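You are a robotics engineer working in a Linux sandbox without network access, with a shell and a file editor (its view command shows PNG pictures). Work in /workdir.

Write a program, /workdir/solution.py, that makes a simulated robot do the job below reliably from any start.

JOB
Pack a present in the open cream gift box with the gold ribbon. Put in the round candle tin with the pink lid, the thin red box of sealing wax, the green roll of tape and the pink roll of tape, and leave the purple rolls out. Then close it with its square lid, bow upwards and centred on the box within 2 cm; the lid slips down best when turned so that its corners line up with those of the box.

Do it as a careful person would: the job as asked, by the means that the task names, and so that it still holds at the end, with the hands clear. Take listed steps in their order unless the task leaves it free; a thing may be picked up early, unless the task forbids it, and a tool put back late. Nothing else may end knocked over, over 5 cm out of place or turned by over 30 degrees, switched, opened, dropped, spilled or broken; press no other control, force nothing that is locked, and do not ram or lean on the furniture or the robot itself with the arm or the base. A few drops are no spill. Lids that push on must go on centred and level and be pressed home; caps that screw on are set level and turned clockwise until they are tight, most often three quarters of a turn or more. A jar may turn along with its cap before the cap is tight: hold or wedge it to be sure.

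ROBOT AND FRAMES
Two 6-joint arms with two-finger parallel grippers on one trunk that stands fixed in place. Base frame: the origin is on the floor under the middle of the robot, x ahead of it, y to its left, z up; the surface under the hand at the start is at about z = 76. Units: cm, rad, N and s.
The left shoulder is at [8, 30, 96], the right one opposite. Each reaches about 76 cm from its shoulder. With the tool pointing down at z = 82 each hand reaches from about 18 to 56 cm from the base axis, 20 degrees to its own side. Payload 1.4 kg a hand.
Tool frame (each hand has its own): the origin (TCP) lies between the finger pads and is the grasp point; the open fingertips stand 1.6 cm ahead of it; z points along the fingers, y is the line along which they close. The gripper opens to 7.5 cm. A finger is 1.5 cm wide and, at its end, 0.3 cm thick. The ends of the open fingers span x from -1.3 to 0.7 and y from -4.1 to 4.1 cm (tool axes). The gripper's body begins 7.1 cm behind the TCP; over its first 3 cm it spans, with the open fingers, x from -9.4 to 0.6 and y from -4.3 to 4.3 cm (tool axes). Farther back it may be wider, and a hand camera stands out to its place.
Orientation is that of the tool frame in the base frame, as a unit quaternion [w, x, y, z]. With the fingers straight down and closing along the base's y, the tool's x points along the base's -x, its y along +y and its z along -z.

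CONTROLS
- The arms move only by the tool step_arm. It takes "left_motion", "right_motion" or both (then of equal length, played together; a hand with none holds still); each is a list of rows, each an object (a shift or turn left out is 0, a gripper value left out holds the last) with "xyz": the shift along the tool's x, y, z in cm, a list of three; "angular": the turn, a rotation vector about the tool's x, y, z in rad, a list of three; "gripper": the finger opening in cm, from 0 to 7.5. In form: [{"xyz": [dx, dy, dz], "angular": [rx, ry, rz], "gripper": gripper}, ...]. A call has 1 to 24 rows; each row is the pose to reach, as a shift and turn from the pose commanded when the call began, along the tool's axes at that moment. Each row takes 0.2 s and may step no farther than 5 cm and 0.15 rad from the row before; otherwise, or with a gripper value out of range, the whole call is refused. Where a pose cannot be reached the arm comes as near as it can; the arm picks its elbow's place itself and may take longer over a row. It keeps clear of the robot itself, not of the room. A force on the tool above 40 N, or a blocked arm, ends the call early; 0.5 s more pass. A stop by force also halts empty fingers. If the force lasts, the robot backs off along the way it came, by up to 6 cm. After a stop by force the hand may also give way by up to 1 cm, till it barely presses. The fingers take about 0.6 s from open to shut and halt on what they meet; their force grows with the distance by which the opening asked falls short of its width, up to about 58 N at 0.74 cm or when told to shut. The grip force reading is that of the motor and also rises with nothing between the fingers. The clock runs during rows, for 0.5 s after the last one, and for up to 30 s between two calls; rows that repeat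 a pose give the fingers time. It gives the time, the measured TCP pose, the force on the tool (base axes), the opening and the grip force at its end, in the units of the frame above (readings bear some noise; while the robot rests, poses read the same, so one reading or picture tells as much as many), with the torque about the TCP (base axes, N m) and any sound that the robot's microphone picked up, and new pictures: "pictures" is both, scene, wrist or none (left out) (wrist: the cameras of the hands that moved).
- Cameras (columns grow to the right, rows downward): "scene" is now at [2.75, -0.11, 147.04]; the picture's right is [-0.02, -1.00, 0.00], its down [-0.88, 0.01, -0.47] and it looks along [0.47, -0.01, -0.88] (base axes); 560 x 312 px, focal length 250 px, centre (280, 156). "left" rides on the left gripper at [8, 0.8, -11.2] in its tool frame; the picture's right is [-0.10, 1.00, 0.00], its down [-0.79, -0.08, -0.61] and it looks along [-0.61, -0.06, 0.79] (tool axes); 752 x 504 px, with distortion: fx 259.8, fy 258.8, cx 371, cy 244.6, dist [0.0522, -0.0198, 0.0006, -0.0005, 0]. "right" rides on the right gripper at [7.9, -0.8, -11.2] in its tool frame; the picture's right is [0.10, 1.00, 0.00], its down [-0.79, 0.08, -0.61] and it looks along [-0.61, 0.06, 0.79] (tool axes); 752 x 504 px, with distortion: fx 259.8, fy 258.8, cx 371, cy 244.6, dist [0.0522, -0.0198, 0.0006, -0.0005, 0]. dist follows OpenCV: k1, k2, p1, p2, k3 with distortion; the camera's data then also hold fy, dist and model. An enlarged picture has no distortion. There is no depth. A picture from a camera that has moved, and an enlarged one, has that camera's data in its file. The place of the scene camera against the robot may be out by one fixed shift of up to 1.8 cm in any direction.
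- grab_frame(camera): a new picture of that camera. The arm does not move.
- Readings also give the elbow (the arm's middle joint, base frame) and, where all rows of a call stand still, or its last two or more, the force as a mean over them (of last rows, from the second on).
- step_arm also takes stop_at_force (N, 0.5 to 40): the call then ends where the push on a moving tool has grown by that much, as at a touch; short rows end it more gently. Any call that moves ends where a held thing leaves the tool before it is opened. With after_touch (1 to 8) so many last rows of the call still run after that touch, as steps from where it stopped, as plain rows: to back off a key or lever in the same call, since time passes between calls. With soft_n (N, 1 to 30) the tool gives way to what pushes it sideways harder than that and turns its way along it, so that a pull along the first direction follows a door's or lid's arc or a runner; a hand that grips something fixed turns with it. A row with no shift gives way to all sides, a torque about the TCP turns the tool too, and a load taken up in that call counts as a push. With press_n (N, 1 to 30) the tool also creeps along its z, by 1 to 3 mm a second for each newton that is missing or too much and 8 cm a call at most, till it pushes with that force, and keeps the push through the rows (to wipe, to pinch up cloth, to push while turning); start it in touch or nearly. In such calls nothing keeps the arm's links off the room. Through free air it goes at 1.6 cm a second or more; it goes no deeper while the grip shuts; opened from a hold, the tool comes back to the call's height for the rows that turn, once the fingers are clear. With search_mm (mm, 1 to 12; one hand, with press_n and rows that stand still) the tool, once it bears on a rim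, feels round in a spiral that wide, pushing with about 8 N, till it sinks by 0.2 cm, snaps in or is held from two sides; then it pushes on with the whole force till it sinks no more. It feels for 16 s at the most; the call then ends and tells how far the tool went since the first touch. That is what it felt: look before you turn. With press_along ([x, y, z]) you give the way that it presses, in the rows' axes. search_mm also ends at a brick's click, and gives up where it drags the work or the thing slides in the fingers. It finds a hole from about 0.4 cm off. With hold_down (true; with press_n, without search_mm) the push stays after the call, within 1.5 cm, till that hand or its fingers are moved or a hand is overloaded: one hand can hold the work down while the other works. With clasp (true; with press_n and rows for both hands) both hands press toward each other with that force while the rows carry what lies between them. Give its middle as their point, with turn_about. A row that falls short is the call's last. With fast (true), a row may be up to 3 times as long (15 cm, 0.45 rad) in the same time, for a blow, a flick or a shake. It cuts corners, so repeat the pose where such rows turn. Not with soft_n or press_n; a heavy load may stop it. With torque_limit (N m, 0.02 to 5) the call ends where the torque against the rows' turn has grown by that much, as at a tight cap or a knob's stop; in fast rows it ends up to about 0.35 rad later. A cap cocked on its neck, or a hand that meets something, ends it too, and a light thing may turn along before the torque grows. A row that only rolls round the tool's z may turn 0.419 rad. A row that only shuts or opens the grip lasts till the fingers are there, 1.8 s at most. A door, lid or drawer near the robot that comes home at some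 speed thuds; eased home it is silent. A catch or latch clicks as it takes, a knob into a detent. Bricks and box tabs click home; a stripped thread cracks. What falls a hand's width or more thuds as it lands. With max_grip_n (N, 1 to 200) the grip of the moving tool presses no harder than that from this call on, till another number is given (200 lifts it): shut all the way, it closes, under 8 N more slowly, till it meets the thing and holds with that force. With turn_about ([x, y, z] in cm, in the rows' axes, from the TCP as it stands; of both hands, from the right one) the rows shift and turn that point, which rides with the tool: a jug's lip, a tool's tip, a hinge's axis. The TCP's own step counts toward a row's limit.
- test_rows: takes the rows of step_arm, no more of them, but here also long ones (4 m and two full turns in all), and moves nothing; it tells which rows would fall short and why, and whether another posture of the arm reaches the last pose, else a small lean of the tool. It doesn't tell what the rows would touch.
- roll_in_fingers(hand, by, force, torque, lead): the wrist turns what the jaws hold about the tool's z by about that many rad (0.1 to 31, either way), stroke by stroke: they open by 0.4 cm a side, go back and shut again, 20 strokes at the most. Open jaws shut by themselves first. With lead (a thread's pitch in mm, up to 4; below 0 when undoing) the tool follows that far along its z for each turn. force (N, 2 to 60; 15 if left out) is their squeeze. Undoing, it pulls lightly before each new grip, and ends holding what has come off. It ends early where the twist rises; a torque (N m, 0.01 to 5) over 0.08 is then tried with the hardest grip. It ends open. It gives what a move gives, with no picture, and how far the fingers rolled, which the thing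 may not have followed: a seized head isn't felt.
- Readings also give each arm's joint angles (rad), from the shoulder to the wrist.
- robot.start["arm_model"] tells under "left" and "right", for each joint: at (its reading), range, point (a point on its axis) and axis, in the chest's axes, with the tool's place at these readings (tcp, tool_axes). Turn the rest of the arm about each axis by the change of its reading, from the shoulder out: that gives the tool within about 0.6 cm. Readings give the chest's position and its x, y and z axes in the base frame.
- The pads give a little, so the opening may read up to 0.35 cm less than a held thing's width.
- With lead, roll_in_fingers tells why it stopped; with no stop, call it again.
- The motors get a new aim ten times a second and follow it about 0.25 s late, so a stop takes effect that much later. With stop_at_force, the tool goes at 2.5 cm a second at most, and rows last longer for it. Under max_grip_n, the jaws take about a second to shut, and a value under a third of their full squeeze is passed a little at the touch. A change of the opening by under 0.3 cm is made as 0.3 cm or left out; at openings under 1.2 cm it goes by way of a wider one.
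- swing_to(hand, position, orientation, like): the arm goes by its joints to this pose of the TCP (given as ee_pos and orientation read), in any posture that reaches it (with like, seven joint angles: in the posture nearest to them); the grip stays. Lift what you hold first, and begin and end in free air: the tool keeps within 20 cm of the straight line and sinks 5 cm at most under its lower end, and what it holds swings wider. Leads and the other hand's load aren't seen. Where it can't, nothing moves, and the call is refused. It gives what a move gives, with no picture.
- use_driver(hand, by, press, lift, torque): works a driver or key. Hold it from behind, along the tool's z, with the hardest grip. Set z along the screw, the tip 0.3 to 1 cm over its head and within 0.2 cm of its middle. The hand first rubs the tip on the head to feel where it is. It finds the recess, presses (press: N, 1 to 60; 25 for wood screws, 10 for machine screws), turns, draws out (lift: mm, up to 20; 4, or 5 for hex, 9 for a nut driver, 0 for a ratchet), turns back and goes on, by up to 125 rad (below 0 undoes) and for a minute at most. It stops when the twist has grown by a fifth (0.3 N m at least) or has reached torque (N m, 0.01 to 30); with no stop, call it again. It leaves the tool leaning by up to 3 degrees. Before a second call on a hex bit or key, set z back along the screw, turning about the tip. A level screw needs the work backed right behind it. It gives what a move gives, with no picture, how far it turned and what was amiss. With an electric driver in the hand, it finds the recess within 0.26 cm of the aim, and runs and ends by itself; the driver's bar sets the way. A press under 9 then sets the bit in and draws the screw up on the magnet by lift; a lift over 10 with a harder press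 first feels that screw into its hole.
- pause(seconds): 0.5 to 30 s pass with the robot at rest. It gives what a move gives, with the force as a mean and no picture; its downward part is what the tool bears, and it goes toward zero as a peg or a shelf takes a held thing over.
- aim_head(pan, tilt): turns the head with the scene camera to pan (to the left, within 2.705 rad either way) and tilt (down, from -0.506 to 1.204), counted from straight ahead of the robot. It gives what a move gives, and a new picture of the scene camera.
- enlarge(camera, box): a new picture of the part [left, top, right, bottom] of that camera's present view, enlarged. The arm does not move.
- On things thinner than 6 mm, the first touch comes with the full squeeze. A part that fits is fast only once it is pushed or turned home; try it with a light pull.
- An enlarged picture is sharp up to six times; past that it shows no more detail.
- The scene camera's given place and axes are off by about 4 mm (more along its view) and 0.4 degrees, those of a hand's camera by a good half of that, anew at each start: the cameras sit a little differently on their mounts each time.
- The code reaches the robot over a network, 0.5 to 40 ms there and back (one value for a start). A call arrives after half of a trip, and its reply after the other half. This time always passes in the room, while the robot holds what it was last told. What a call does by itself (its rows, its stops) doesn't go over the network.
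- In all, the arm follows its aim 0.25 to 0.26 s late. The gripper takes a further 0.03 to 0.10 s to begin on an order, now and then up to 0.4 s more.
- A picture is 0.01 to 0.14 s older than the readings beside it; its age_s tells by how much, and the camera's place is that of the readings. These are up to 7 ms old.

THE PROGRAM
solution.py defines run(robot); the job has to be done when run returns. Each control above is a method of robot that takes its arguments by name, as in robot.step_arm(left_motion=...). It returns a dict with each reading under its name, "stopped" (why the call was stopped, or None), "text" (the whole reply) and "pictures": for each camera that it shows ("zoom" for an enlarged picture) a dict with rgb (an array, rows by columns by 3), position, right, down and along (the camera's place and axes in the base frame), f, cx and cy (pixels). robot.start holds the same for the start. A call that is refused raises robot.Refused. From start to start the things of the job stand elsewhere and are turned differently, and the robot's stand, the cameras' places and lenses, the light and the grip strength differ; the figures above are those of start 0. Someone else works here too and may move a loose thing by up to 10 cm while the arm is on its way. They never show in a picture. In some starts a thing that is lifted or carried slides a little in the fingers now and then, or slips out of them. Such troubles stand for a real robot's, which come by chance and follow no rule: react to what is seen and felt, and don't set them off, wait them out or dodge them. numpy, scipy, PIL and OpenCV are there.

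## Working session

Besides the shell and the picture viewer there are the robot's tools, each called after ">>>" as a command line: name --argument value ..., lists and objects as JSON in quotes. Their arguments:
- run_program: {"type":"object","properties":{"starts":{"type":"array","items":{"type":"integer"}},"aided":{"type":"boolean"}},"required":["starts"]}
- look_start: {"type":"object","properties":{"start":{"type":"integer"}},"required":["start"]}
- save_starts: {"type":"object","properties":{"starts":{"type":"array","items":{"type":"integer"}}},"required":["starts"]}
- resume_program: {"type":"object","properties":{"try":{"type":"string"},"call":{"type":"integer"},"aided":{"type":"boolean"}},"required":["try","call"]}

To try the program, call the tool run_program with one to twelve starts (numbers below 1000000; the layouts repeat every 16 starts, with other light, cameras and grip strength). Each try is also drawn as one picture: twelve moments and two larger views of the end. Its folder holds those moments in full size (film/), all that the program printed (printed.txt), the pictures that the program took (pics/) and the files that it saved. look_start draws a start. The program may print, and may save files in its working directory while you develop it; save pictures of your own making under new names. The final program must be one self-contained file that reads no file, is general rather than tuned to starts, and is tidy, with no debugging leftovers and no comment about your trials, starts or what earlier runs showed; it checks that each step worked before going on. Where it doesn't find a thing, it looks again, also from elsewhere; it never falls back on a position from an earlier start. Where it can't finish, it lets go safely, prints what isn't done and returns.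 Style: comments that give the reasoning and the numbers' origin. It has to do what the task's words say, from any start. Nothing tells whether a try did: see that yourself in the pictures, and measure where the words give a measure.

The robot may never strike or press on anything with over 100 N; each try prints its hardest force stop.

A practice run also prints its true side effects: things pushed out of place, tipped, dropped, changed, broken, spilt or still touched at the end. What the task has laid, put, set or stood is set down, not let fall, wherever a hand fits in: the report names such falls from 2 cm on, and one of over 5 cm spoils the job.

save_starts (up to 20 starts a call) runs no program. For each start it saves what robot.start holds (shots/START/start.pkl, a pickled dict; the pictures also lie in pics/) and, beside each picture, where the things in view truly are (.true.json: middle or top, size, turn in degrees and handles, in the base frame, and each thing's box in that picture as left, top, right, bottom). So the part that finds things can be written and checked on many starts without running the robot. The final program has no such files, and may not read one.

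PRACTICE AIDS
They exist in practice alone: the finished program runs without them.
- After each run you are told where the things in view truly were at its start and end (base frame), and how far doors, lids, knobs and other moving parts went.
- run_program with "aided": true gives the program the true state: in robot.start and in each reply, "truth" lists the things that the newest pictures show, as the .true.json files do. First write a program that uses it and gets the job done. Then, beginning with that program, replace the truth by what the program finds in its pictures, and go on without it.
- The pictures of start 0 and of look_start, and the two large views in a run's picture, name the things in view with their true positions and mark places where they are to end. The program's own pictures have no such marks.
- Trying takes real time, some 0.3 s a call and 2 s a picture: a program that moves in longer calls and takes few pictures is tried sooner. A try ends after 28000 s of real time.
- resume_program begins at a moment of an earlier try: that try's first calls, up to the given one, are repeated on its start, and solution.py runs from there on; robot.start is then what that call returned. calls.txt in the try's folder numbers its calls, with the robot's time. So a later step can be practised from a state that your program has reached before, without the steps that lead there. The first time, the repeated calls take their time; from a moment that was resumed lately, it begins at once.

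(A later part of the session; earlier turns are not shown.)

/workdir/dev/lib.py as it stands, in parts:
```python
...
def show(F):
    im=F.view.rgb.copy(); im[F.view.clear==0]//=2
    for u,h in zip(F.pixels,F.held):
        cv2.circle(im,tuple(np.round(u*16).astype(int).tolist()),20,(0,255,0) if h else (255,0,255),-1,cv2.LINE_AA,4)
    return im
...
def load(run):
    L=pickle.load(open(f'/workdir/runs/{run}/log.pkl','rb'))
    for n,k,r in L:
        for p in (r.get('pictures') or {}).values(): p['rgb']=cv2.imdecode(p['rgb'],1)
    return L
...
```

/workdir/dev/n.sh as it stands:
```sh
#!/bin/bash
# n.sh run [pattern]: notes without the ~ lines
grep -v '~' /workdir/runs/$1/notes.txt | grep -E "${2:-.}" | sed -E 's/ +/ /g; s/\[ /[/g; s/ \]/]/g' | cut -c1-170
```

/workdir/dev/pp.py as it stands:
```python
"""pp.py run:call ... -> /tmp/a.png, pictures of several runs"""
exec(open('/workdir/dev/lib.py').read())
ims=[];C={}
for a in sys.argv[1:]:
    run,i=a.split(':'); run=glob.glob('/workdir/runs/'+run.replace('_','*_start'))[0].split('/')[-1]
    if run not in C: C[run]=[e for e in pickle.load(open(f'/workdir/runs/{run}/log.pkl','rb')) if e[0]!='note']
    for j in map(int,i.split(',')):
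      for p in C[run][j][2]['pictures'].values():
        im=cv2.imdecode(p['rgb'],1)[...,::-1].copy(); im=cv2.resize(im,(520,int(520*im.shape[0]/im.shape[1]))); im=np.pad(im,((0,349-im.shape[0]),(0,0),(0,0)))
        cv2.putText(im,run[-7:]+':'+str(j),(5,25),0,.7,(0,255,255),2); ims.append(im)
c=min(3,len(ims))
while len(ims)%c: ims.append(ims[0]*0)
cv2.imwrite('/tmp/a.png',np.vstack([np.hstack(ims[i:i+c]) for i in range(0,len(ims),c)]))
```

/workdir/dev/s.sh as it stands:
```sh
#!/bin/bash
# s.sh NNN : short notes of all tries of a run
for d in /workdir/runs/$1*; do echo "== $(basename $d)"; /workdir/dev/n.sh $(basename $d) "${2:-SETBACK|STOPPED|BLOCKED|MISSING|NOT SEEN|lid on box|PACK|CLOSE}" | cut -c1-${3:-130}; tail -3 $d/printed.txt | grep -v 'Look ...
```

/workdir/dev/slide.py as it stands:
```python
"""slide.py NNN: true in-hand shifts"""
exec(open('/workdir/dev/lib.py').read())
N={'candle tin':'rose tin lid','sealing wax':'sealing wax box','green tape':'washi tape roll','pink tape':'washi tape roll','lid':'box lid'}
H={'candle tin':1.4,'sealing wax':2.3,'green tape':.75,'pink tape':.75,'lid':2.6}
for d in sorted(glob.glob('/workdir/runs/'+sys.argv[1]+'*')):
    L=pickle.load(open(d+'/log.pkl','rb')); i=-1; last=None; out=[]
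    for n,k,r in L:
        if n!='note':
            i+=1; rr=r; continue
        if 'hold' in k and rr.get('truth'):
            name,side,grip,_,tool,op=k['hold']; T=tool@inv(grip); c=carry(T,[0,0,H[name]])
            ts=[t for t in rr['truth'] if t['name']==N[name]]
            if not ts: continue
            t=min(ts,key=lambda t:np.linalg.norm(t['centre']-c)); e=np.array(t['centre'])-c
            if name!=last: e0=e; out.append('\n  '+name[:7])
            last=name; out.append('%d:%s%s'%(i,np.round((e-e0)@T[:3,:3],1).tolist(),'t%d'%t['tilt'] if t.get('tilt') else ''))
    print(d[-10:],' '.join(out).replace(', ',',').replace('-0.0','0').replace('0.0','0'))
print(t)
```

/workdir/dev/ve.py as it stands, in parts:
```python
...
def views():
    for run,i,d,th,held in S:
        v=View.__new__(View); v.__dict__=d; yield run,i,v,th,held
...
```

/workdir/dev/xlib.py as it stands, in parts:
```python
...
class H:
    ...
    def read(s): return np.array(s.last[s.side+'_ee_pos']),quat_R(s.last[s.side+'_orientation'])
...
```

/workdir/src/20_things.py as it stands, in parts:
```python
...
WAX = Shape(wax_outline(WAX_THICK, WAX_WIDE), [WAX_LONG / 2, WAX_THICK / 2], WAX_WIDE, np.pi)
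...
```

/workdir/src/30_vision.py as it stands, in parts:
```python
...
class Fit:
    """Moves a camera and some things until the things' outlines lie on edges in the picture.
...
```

>>> run_program --starts '[2,5,6,7,8,9]' --aided true

```text
start 2: the program ran to its end; ended at 137 s after 108 calls; force stops 0; side effects: none; picture: runs/016_start2/film.png
truly, at the start (base frame, cm): rose candle tin middle [50.0, 18.0, 76.8], turned -90.0 degrees; gift box middle [49.2, 0.3, 80.8], turned -152.0 degrees; sealing wax box middle [27.0, 26.1, 78.3], turned -154.0 degrees; washi tape roll middle [28.4, 11.6, 76.7], turned 37.0 degrees; washi tape roll middle [27.0, -2.1, 76.7], turned 34.0 degrees; box lid middle [32.8, -21.7, 78.6], turned 82.0 degrees; polishing block middle [45.0, 40.0, 78.6], turned -90.0 degrees; eraser middle [53.5, 32.5, 76.6], turned -20.0 degrees; sticker pack middle [54.6, -20.5, 81.7], turned -90.0 degrees; rose tin lid middle [50.0, 18.0, 77.4], turned -90.0 degrees; sticker pack middle [57.4, -20.0, 81.9], turned -90.0 degrees; polish tin lid middle [45.0, 49.5, 78.3], turned -90.0 degrees; sticker pack middle [58.8, -19.5, 82.1], turned -90.0 degrees; card drawer middle [43.0, 28.3, 65.9], slid to 0.0 (shut 0.0, open 30.0); kraft card middle [55.0, -42.0, 76.0], turned -93.0 degrees; tape drawer middle [43.0, -26.0, 65.9], slid to 0.0 (shut 0.0, open 30.0)
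truly, at the end (base frame, cm): rose candle tin middle [50.0, 18.0, 76.8], turned -90.0 degrees; gift box middle [49.2, 0.3, 80.8], turned -152.0 degrees; sealing wax box middle [27.0, 26.1, 78.3], turned -154.0 degrees; washi tape roll middle [28.4, 11.6, 76.7], turned 37.0 degrees; washi tape roll middle [27.0, -2.1, 76.7], turned 34.0 degrees; box lid middle [32.8, -21.7, 78.6], turned 82.0 degrees; polishing block middle [45.0, 40.0, 78.6], turned -90.0 degrees; polish tin lid middle [45.0, 49.5, 78.3], turned -90.0 degrees; beeswax polish tin middle [45.0, 49.5, 77.3], turned -90.0 degrees; duster middle [48.5, 62.5, 80.6], turned 0.0 degrees; eraser middle [53.5, 32.5, 76.6], turned -20.0 degrees; tester pad middle [58.8, 42.0, 76.3], turned -86.0 degrees; card drawer middle [43.0, 28.3, 65.9], slid to 0.0 (shut 0.0, open 30.0); rose tin lid middle [50.0, 18.0, 77.4], turned -90.0 degrees; tape drawer middle [43.0, -26.0, 65.9], slid to 0.0 (shut 0.0, open 30.0); sticker pack middle [54.6, -20.5, 81.7], turned -90.0 degrees
truly, parts that move: card drawer slides from 0 (shut) to 300 (open) mm: 0 at the start, 0 to 0 on the way, 0 at the end; tape drawer slides from 0 (shut) to 300 (open) mm: 0 at the start, 0 to 0 on the way, 0 at the end
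Looking again: the right hand fell short
Looking again: the right hand fell short
Looking again: the right hand fell short
Looking again: the right hand fell short
Looking again: the right hand fell short
Looking again: the right hand fell short
Not done

start 5: the program ran to its end; ended at 302 s after 221 calls; force stops 0; side effects: none; picture: runs/016_start5/film.png
truly, at the start (base frame, cm): rose candle tin middle [60.0, 18.0, 76.8], turned -90.0 degrees; gift box middle [55.3, -7.7, 80.8], turned -92.0 degrees; sealing wax box middle [49.5, 20.1, 78.3], turned 140.0 degrees; washi tape roll middle [44.3, 4.4, 76.7], turned -21.0 degrees; washi tape roll middle [37.1, 5.0, 76.7], turned 161.0 degrees; box lid middle [40.4, -30.9, 78.6], turned -124.0 degrees; rose tin lid middle [60.0, 18.0, 77.4], turned -90.0 degrees; card drawer middle [53.0, 28.3, 65.9], slid to 0.0 (shut 0.0, open 30.0); tape drawer middle [53.0, -26.0, 65.9], slid to 0.0 (shut 0.0, open 30.0); eraser middle [63.5, 32.5, 76.6], turned -20.0 degrees; polish tin lid middle [55.0, 49.5, 78.3], turned -90.0 degrees; beeswax polish tin middle [55.0, 49.5, 77.3], turned -90.0 degrees; sticker pack middle [64.6, -20.5, 81.7], turned -90.0 degrees; sticker pack middle [67.4, -20.0, 81.9], turned -90.0 degrees; kraft card middle [65.0, -42.0, 76.0], turned -93.0 degrees; sticker pack middle [68.8, -19.5, 82.1], turned -90.0 degrees
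truly, at the end (base frame, cm): rose candle tin middle [58.1, -9.3, 77.2], turned -49.0 degrees; gift box middle [55.2, -7.5, 80.8], turned -92.0 degrees; box lid middle [55.3, -7.4, 85.7], turned 178.0 degrees; polishing block middle [55.0, 40.0, 78.6], turned -90.0 degrees; polish tin lid middle [55.0, 49.5, 78.3], turned -90.0 degrees; beeswax polish tin middle [55.0, 49.5, 77.3], turned -90.0 degrees; duster middle [58.5, 62.5, 80.6], turned 0.0 degrees; eraser middle [63.5, 32.5, 76.6], turned -20.0 degrees; kraft card middle [65.0, -42.0, 76.0], turned -93.0 degrees; tape drawer middle [53.0, -26.0, 65.9], slid to 0.0 (shut 0.0, open 30.0); wooden rubber stamp middle [64.0, -55.0, 79.9], turned -90.0 degrees; card drawer middle [53.0, 28.3, 65.9], slid to 0.0 (shut 0.0, open 30.0); sticker pack middle [64.6, -20.5, 81.7], turned -90.0 degrees; tester pad middle [68.8, 42.0, 76.3], turned -86.0 degrees; sticker pack middle [67.4, -20.0, 81.9], turned -90.0 degrees
truly, parts that move: card drawer slides from 0 (shut) to 300 (open) mm: 0 at the start, 0 to 0 on the way, 0 at the end; tape drawer slides from 0 (shut) to 300 (open) mm: 0 at the start, 0 to 0 on the way, 0 at the end; bow notebook cover turns from 0 (shut) to 180 (open) degrees: -0 at the start, -0 to -0 on the way, -0 at the end
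Looking again: the fingers missed the pink tape

start 6: the program ran to its end; ended at 362 s after 241 calls; force stops 0; side effects: gift box lid is still touched; picture: runs/016_start6/film.png
truly, at the start (base frame, cm): rose candle tin middle [60.0, 18.0, 76.8], turned -90.0 degrees; gift box middle [59.9, 0.0, 80.8], turned 138.0 degrees; sealing wax box middle [46.3, 27.6, 78.3], turned -101.0 degrees; washi tape roll middle [37.2, 12.9, 76.7], turned -71.0 degrees; washi tape roll middle [39.3, -2.1, 76.7], turned -13.0 degrees; box lid middle [46.9, -21.5, 78.6], turned -74.0 degrees; rose tin lid middle [60.0, 18.0, 77.4], turned -90.0 degrees; card drawer middle [53.0, 28.3, 65.9], slid to 0.0 (shut 0.0, open 30.0); tape drawer middle [53.0, -26.0, 65.9], slid to 0.0 (shut 0.0, open 30.0); polish tin lid middle [55.0, 49.5, 78.3], turned -90.0 degrees; eraser middle [63.5, 32.5, 76.6], turned -20.0 degrees; beeswax polish tin middle [55.0, 49.5, 77.3], turned -90.0 degrees; sticker pack middle [64.6, -20.5, 81.7], turned -90.0 degrees; sticker pack middle [67.4, -20.0, 81.9], turned -90.0 degrees; kraft card middle [65.0, -42.0, 76.0], turned -93.0 degrees; sticker pack middle [68.8, -19.5, 82.1], turned -90.0 degrees
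truly, at the end (base frame, cm): rose candle tin middle [63.0, -0.1, 77.2], turned -115.0 degrees; gift box middle [59.8, -0.1, 80.8], turned 138.0 degrees; sealing wax box middle [58.2, -2.7, 78.7], turned -133.0 degrees; washi tape roll middle [63.0, 1.2, 79.0], turned -93.0 degrees; washi tape roll middle [63.1, 1.4, 80.5], turned -19.0 degrees; box lid middle [67.4, 12.9, 92.8], turned -49.0 degrees; washi tape roll middle [72.0, 15.0, 76.7], turned -90.0 degrees; rose tin lid middle [63.0, -0.1, 77.8], turned -115.0 degrees; bow notebook cover middle [88.4, 16.0, 80.6], turned to -0.0 degrees (shut 0.0, open 180.0); eraser middle [63.5, 32.5, 76.6], turned -20.0 degrees; bow notebook middle [88.4, 16.0, 80.2], turned -98.0 degrees; top checked notebook cover middle [92.3, 15.1, 79.8], turned to -0.0 degrees (shut 0.0, open 180.0); checked notebook middle [92.3, 15.1, 79.2], turned -97.0 degrees; middle checked notebook cover middle [92.5, 15.6, 78.5], turned to -0.0 degrees (shut 0.0, open 180.0); checked notebook middle [92.5, 15.6, 77.9], turned -98.0 degrees; bottom checked notebook cover middle [92.7, 16.1, 77.2], turned to -0.0 degrees (shut 0.0, open 180.0)
truly, parts that move: card drawer slides from 0 (shut) to 300 (open) mm: 0 at the start, 0 to 0 on the way, 0 at the end; tape drawer slides from 0 (shut) to 300 (open) mm: 0 at the start, 0 to 0 on the way, 0 at the end; bow notebook cover turns from 0 (shut) to 180 (open) degrees: -0 at the start, -0 to -0 on the way, -0 at the end; top checked notebook cover turns from 0 (shut) to 180 (open) degrees: -0 at the start, -0 to -0 on the way, -0 at the end; middle checked notebook cover turns from 0 (shut) to 180 (open) degrees: -0 at the start, -0 to -0 on the way, -0 at the end; bottom checked notebook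 cover turns from 0 (shut) to 180 (open) degrees: -0 at the start, -0 to -0 on the way, -0 at the end
Looking again: the fingers missed the green tape
Looking again: the right hand fell short
Looking again: the gift box isn't where it was
Looking again: the gift box isn't where it was
Looking again: the gift box isn't where it was
Looking again: the gift box isn't where it was
Not done

start 7: the program ran to its end; ended at 33 s after 28 calls; force stops 0; side effects: none; picture: runs/016_start7/film.png
truly, at the start (base frame, cm): rose candle tin middle [50.0, 13.0, 76.8], turned -90.0 degrees; gift box middle [42.5, -10.0, 80.8], turned -29.0 degrees; sealing wax box middle [29.0, 8.9, 78.3], turned -34.0 degrees; washi tape roll middle [38.2, 7.0, 76.7], turned -78.0 degrees; washi tape roll middle [27.1, -14.2, 76.7], turned -3.0 degrees; box lid middle [35.8, -30.4, 78.6], turned 90.0 degrees; polishing block middle [45.0, 35.0, 78.6], turned -90.0 degrees; sticker pack middle [54.6, -25.5, 81.7], turned -90.0 degrees; polish tin lid middle [45.0, 44.5, 78.3], turned -90.0 degrees; eraser middle [53.5, 27.5, 76.6], turned -20.0 degrees; beeswax polish tin middle [45.0, 44.5, 77.3], turned -90.0 degrees; sticker pack middle [57.4, -25.0, 81.9], turned -90.0 degrees; sticker pack middle [58.8, -24.5, 82.1], turned -90.0 degrees; sticker pack middle [60.2, -23.7, 81.7], turned -90.0 degrees; rose tin lid middle [50.0, 13.0, 77.4], turned -90.0 degrees; tape drawer middle [43.0, -31.0, 65.9], slid to 0.0 (shut 0.0, open 30.0)
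truly, at the end (base frame, cm): rose candle tin middle [50.0, 13.0, 76.8], turned -90.0 degrees; gift box middle [42.5, -10.0, 80.8], turned -29.0 degrees; sealing wax box middle [29.0, 8.9, 78.3], turned -34.0 degrees; washi tape roll middle [38.2, 7.0, 76.7], turned -78.0 degrees; washi tape roll middle [27.1, -14.2, 76.7], turned -3.0 degrees; box lid middle [35.8, -30.4, 78.6], turned 90.0 degrees; polish tin lid middle [45.0, 44.5, 78.3], turned -90.0 degrees; polishing block middle [45.0, 35.0, 78.6], turned -90.0 degrees; beeswax polish tin middle [45.0, 44.5, 77.3], turned -90.0 degrees; duster middle [48.5, 57.5, 80.6], turned 0.0 degrees; eraser middle [53.5, 27.5, 76.6], turned -20.0 degrees; tester pad middle [58.8, 37.0, 76.3], turned -86.0 degrees; card drawer middle [43.0, 23.3, 65.9], slid to 0.0 (shut 0.0, open 30.0); rose tin lid middle [50.0, 13.0, 77.4], turned -90.0 degrees; tape drawer middle [43.0, -31.0, 65.9], slid to 0.0 (shut 0.0, open 30.0); sticker pack middle [54.6, -25.5, 81.7], turned -90.0 degrees
truly, parts that move: tape drawer slides from 0 (shut) to 300 (open) mm: 0 at the start, 0 to 0 on the way, 0 at the end; card drawer slides from 0 (shut) to 300 (open) mm: 0 at the start, 0 to 0 on the way, 0 at the end
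Looking again: the right hand fell short
Looking again: it found no way there; nothing moved
Looking again: it found no way there; nothing moved
Looking again: it found no way there; nothing moved
Looking again: it found no way there; nothing moved
Looking again: it found no way there; nothing moved
Not done

start 8: the program ran to its end; ended at 43 s after 45 calls; force stops 0; side effects: none; picture: runs/016_start8/film.png
truly, at the start (base frame, cm): rose candle tin middle [50.0, 13.0, 76.8], turned -90.0 degrees; gift box middle [39.0, -10.4, 80.8], turned 53.0 degrees; sealing wax box middle [42.1, 16.5, 78.3], turned -171.0 degrees; washi tape roll middle [24.6, 13.2, 76.7], turned 91.0 degrees; washi tape roll middle [25.8, -12.7, 76.7], turned -68.0 degrees; box lid middle [34.0, -33.2, 78.6], turned -24.0 degrees; polishing block middle [45.0, 35.0, 78.6], turned -90.0 degrees; sticker pack middle [54.6, -25.5, 81.7], turned -90.0 degrees; polish tin lid middle [45.0, 44.5, 78.3], turned -90.0 degrees; eraser middle [53.5, 27.5, 76.6], turned -20.0 degrees; beeswax polish tin middle [45.0, 44.5, 77.3], turned -90.0 degrees; sticker pack middle [57.4, -25.0, 81.9], turned -90.0 degrees; sticker pack middle [58.8, -24.5, 82.1], turned -90.0 degrees; rose tin lid middle [50.0, 13.0, 77.4], turned -90.0 degrees; sticker pack middle [60.2, -23.7, 81.7], turned -90.0 degrees; tape drawer middle [43.0, -31.0, 65.9], slid to 0.0 (shut 0.0, open 30.0)
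truly, at the end (base frame, cm): rose candle tin middle [50.0, 13.0, 76.8], turned -90.0 degrees; gift box middle [39.0, -10.4, 80.8], turned 53.0 degrees; sealing wax box middle [42.1, 16.5, 78.3], turned -171.0 degrees; washi tape roll middle [24.6, 13.2, 76.7], turned 91.0 degrees; washi tape roll middle [25.8, -12.7, 76.7], turned -68.0 degrees; box lid middle [34.0, -33.2, 78.6], turned -24.0 degrees; polish tin lid middle [45.0, 44.5, 78.3], turned -90.0 degrees; beeswax polish tin middle [45.0, 44.5, 77.3], turned -90.0 degrees; polishing block middle [45.0, 35.0, 78.6], turned -90.0 degrees; duster middle [48.5, 57.5, 80.6], turned 0.0 degrees; eraser middle [53.5, 27.5, 76.6], turned -20.0 degrees; tester pad middle [58.8, 37.0, 76.3], turned -86.0 degrees; tape drawer middle [43.0, -31.0, 65.9], slid to 0.0 (shut 0.0, open 30.0); card drawer middle [43.0, 23.3, 65.9], slid to 0.0 (shut 0.0, open 30.0); sticker pack middle [54.6, -25.5, 81.7], turned -90.0 degrees; rose tin lid middle [50.0, 13.0, 77.4], turned -90.0 degrees
truly, parts that move: tape drawer slides from 0 (shut) to 300 (open) mm: 0 at the start, 0 to 0 on the way, 0 at the end; card drawer slides from 0 (shut) to 300 (open) mm: 0 at the start, 0 to 0 on the way, 0 at the end
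Looking again: the right hand fell short
Looking again: the right hand fell short
Looking again: the right hand fell short
Looking again: the right hand fell short
Looking again: the right hand fell short
Looking again: the right hand fell short
Not done

start 9: the program ran to its end; ended at 292 s after 209 calls; force stops 0; side effects: gift box lid is still touched; picture: runs/016_start9/film.png
truly, at the start (base frame, cm): gift box middle [57.9, 2.3, 80.8], turned -99.0 degrees; sealing wax box middle [46.9, 23.7, 78.3], turned -85.0 degrees; washi tape roll middle [38.5, 4.9, 76.7], turned -109.0 degrees; washi tape roll middle [38.8, -7.6, 76.7], turned -34.0 degrees; box lid middle [46.1, -33.6, 78.6], turned -166.0 degrees; polishing block middle [55.0, 40.0, 78.6], turned -90.0 degrees; rose tin lid middle [60.0, 18.0, 77.4], turned -90.0 degrees; card drawer middle [53.0, 28.3, 65.9], slid to 0.0 (shut 0.0, open 30.0); tape drawer middle [53.0, -26.0, 65.9], slid to 0.0 (shut 0.0, open 30.0); polish tin lid middle [55.0, 49.5, 78.3], turned -90.0 degrees; eraser middle [63.5, 32.5, 76.6], turned -20.0 degrees; beeswax polish tin middle [55.0, 49.5, 77.3], turned -90.0 degrees; sticker pack middle [64.6, -20.5, 81.7], turned -90.0 degrees; sticker pack middle [67.4, -20.0, 81.9], turned -90.0 degrees; kraft card middle [65.0, -42.0, 76.0], turned -93.0 degrees; sticker pack middle [68.8, -19.5, 82.1], turned -90.0 degrees
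truly, at the end (base frame, cm): gift box middle [57.7, 2.4, 80.8], turned -100.0 degrees; sealing wax box middle [58.5, 5.2, 78.7], turned -92.0 degrees; washi tape roll middle [58.8, -0.6, 79.0], turned -167.0 degrees; washi tape roll middle [58.7, -0.4, 80.5], turned -33.0 degrees; box lid middle [51.8, -11.8, 92.1], turned 164.0 degrees; sticker pack middle [64.6, -20.5, 81.7], turned -90.0 degrees; rose tin lid middle [58.7, 0.4, 77.8], turned -114.0 degrees; sticker pack middle [67.4, -20.0, 81.9], turned -90.0 degrees; sticker pack middle [68.8, -19.5, 82.1], turned -90.0 degrees; sticker pack middle [70.2, -18.7, 81.7], turned -90.0 degrees; sticker pack middle [71.6, -20.2, 81.7], turned -90.0 degrees; clear tray middle [70.2, -20.2, 78.5], turned -90.0 degrees; sticker pack middle [73.2, -21.8, 82.5], turned -90.0 degrees; sticker pack middle [74.5, -20.5, 81.9], turned -90.0 degrees; polishing block middle [55.0, 40.0, 78.6], turned -90.0 degrees; polish tin lid middle [55.0, 49.5, 78.3], turned -90.0 degrees
truly, parts that move: card drawer slides from 0 (shut) to 300 (open) mm: 0 at the start, 0 to 0 on the way, 0 at the end; tape drawer slides from 0 (shut) to 300 (open) mm: 0 at the start, 0 to 0 on the way, 0 at the end; bow notebook cover turns from 0 (shut) to 180 (open) degrees: -0 at the start, -0 to -0 on the way, -0 at the end
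Looking again: the gift box isn't where it was
Looking again: the gift box isn't where it was
Looking again: the gift box isn't where it was
Looking again: the gift box isn't where it was
Looking again: the gift box isn't where it was
Looking again: the gift box isn't where it was
Not done
```

```bash
cd /workdir; dev/s.sh 016 'SETBACK|STOPPED|BLOCKED|MISSING|SEEN|lid on box' 150
```

```text
== 016_start2
[18] STOPPED 
[18] SETBACK the right hand fell short
[36] STOPPED 
[36] SETBACK the right hand fell short
[54] STOPPED 
[54] SETBACK the right hand fell short
[72] STOPPED 
[72] SETBACK the right hand fell short
[90] STOPPED 
[90] SETBACK the right hand fell short
[108] STOPPED 
[108] SETBACK the right hand fell short
Not done
== 016_start5
[79] UNSEEN sealing wax
[142] UNSEEN pink tape
[146] SETBACK the fingers missed the pink tape
[221] lid on box [-0.57 0.2 7.69] 0.88 -0.41 [0.84] [1.] [0.23] True
== 016_start6
[69] UNSEEN sealing wax
[102] UNSEEN green tape
[107] SETBACK the fingers missed the green tape
[143] STOPPED 
[143] SETBACK the right hand fell short
[220] SETBACK the gift box isn't where it was
[227] SETBACK the gift box isn't where it was
[234] SETBACK the gift box isn't where it was
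[241] SETBACK the gift box isn't where it was
Not done
== 016_start7
[18] STOPPED 
[18] SETBACK the right hand fell short
[19] SETBACK it found no way there; nothing moved
[20] SETBACK it found no way there; nothing moved
[21] SETBACK it found no way there; nothing moved
[22] SETBACK it found no way there; nothing moved
[23] SETBACK it found no way there; nothing moved
Not done
== 016_start8
[23] MISSING pink tape
[30] STOPPED 
[30] SETBACK the right hand fell short
[33] STOPPED 
[33] SETBACK the right hand fell short
[36] STOPPED 
[36] SETBACK the right hand fell short
[39] STOPPED 
[39] SETBACK the right hand fell short
[42] STOPPED 
[42] SETBACK the right hand fell short
[45] STOPPED 
[45] SETBACK the right hand fell short
Not done
== 016_start9
[174] SETBACK the gift box isn't where it was
[181] SETBACK the gift box isn't where it was
[188] SETBACK the gift box isn't where it was
[195] SETBACK the gift box isn't where it was
[202] SETBACK the gift box isn't where it was
[209] SETBACK the gift box isn't where it was
Not done
```

```bash
cd /workdir && dev/n.sh 016_start5 | awk -F'[][]' '($2>=134 && $2<=147)' | grep -v settle; dev/n.sh 016_start6 | awk -F'[][]' '($2>=95 && $2<=107)|| ($2>=133 && $2<=143)' | grep -v settle; grep '~sight pink' runs/016_start8/notes.txt | head -8 | cut -c1-100; python3 - <<'E'
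import pickle
L=[e for e in pickle.load(open('/workdir/runs/016_start6/log.pkl','rb')) if e[0]!='note']
r=L[143][2]; print([l for l in r['text'].split('\n') if 'reach' in l], r['right_ee_pos'], r['right_joint angles'])
E
python3 dev/pp.py 016_5:139,142,221 016_6:99,102,220 016_9:174 016_8:4,10
```

```text
[137] spot gift box [54.42 -9. 76.12] [-0.06 -0.31 -0.02] 0.32 [1.] [0.93]
[137] in box green tape [1.29 -2.12 1.48] 0.83 [0.9] [1.]
[137] PACK pink tape right 20. 0.2
[140] spot pink tape [36.11 3.95 76.09] [0.02 0.1 0.09] 0.1 [0.85] [1.]
[142] UNSEEN pink tape
[145] shut pink tape 0. 16.
[146] SETBACK the fingers missed the pink tape
[98] spot gift box [59.63 0.38 75.91] [-0.37 0.04 -0.05] 0.4 [1.] [0.92]
[98] in box sealing wax [-2.96 -3.9 1.24] 0.61 [0.71] [0.73]
[98] PACK green tape right 30. 0.2
[100] spot green tape [37.01 13.93 76.06] [-0.4 0.25 0.06] 0.48 [0.81] [1.]
[102] UNSEEN green tape
[106] shut green tape 0. 0.1
[107] SETBACK the fingers missed the green tape
[142] release [2.87 -1.55 2.58] [0.26 0.16 0.35] 4.28
[143] STOPPED 
[143] SETBACK the right hand fell short
[10]     ~sight pink tape [ 24.54 -12.52  76.47] -0. 0.02 [0.96] [1.] pink
[10]     ~sight pink tape [23.48 13.46 76.31] -0. 0. [0.88] [1.] green
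[10]     ~sight pink tape [61.32 10.28 75.98] -0. 0.02 [0.94] [1.] purple
[10]     ~sight pink tape [43.03 34.35 76.16] -0. 0.01 [0.75] [1.] pink
[10]     ~sight pink tape [ 54.32 -19.45  76.03] -0. 0. [0.77] [1.] pink
[11]     ~sight pink tape [ 24.42 -12.45  76.88] 0. 0.03 [0.94] [1.] None
[12]     ~sight pink tape [ 54.51 -19.59  76.07] 0. 0.01 [0.46] [1.] pink
[13]     ~sight pink tape [43.02 34.47 76.22] -0. 0.04 [0.42] [1.] pink
["right hand out of reach, approached as far as the arm can: row 1 (row 1: the arm can't take that pose from this posture; short by 0.0 cm and 0.052 rad)"] [61.96, 1.36, 81.8] [0.529, 1.108, 0.0, 0.942, 0.305, 1.573, -0.267]
```

View /tmp/a.png

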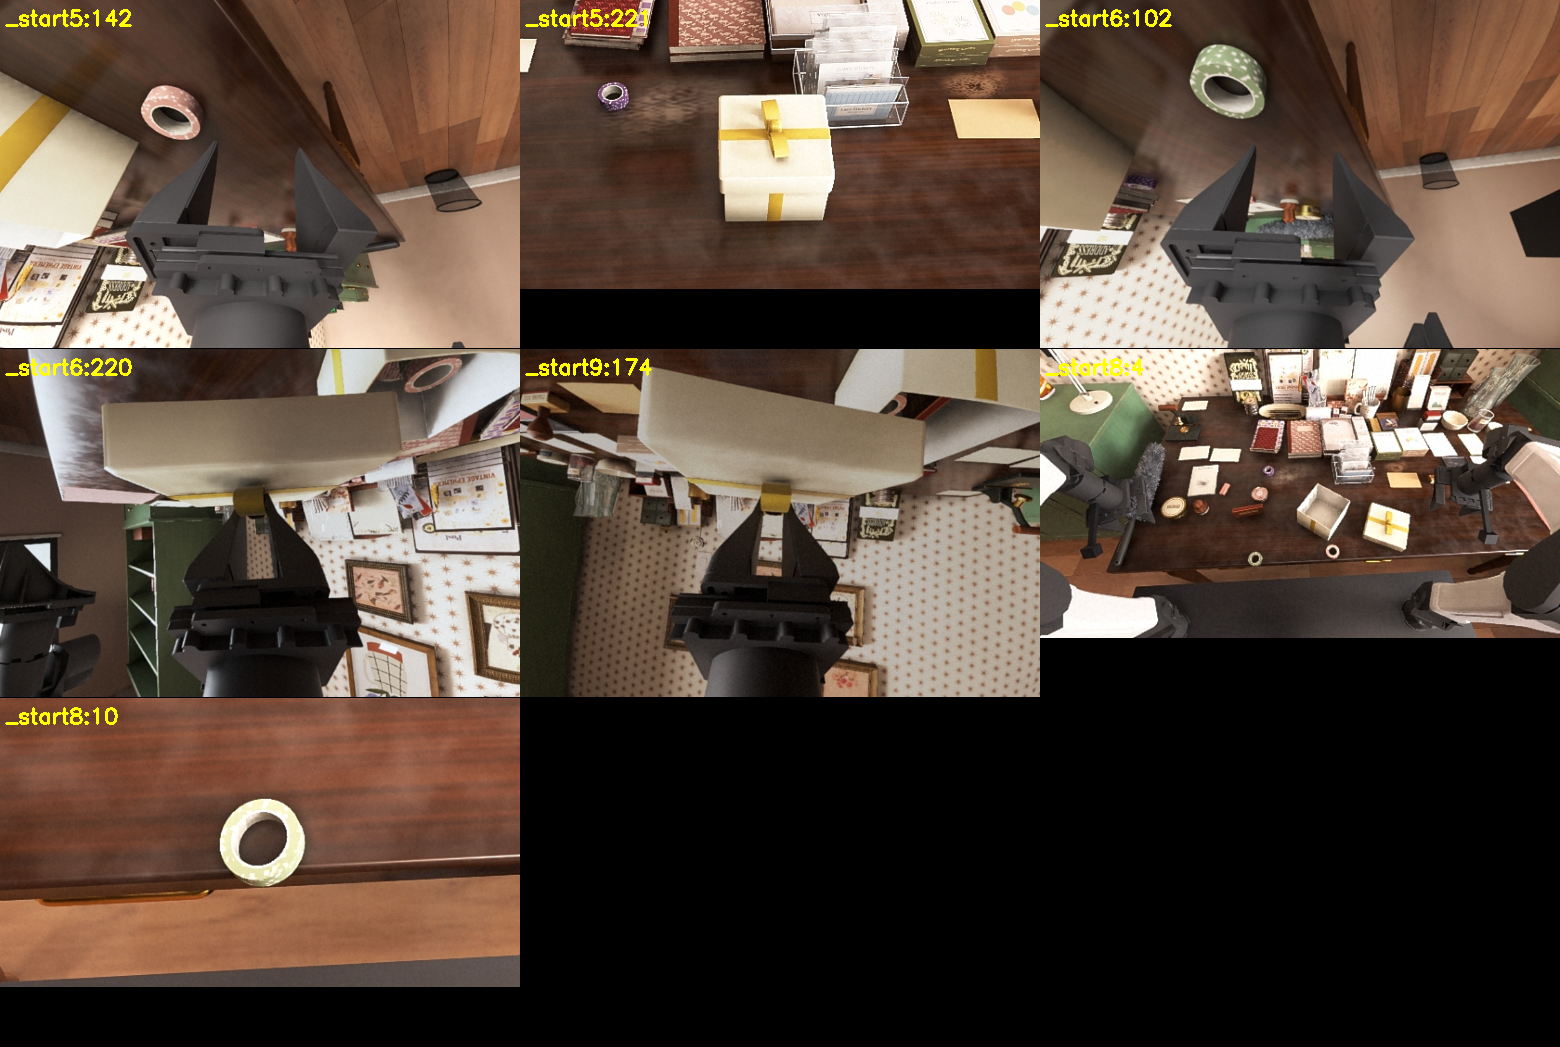

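```bash
cd /workdir && python3 dev/slide.py 016 | grep -E '^0|\[[^]]*(0\.[5-9]|[1-9]\.)' | cut -c1-200; python3 dev/vt.py 012 013_start1 013_start3 013_start4 016_start5 016_start6 016_start9; cat > dev/t3.py <<'E'
__name__='x'; exec(open('/workdir/dev/ve.py').read())
ims=[]
for run,i,v,th,held in views():
    if (run[-6:],i) in (('start5',79),('start6',69)) and run[:3]=='016':
        T=[T for n,T in th if n=='sealing wax'][0]; f=Fit(v,[(WAX,T,v.on_desk)]); print(f.support,f.shown,(f.poses[0]-T)[:3,3])
        ims.append(cv2.resize(np.hstack([v.rgb[:300,290:450],show(f)[:300,290:450]]),None,fx=2,fy=2))
L=[e for e in load('016_start8') if e[0]!='note']
ims.append(cv2.resize(L[11][2]['pictures']['zoom']['rgb'][80:230,230:330],None,fx=4,fy=4))
cv2.imwrite('/tmp/a.png',np.hstack(ims)[...,::-1])
E
python3 dev/t3.py
```

```text
016_start2 
016_start5 
016_start6 
  green t 125:[0,0,0] 127:[0,0.1,-0.2] 129:[-0.1,0.4,0.2]t10 131:[-0.2,0.2,0.1]t10 156:[6.5,2.2,-10.8] 159:[2.5,1.6,-7.9] 
016_start7 
016_start8 
016_start9 
  pink ta 135:[0,0,0] 137:[0,-0.1,-0.1] 139:[0.2,-0.6,0]t6 141:[0,-0.3,0]t6 
{'name': 'box lid', 'centre': [51.8, -11.8, 92.1], 'size': [13.9, 13.9, 5.2], 'yaw': 164.0, 'tilt': 1, 'foot_top_z': [89.3, 94.8]}
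264
[0.54] [1.] [-0.1  -0.02 -0.09]
[0.62] [1.] [-0.21 -0.09 -0.04]
```

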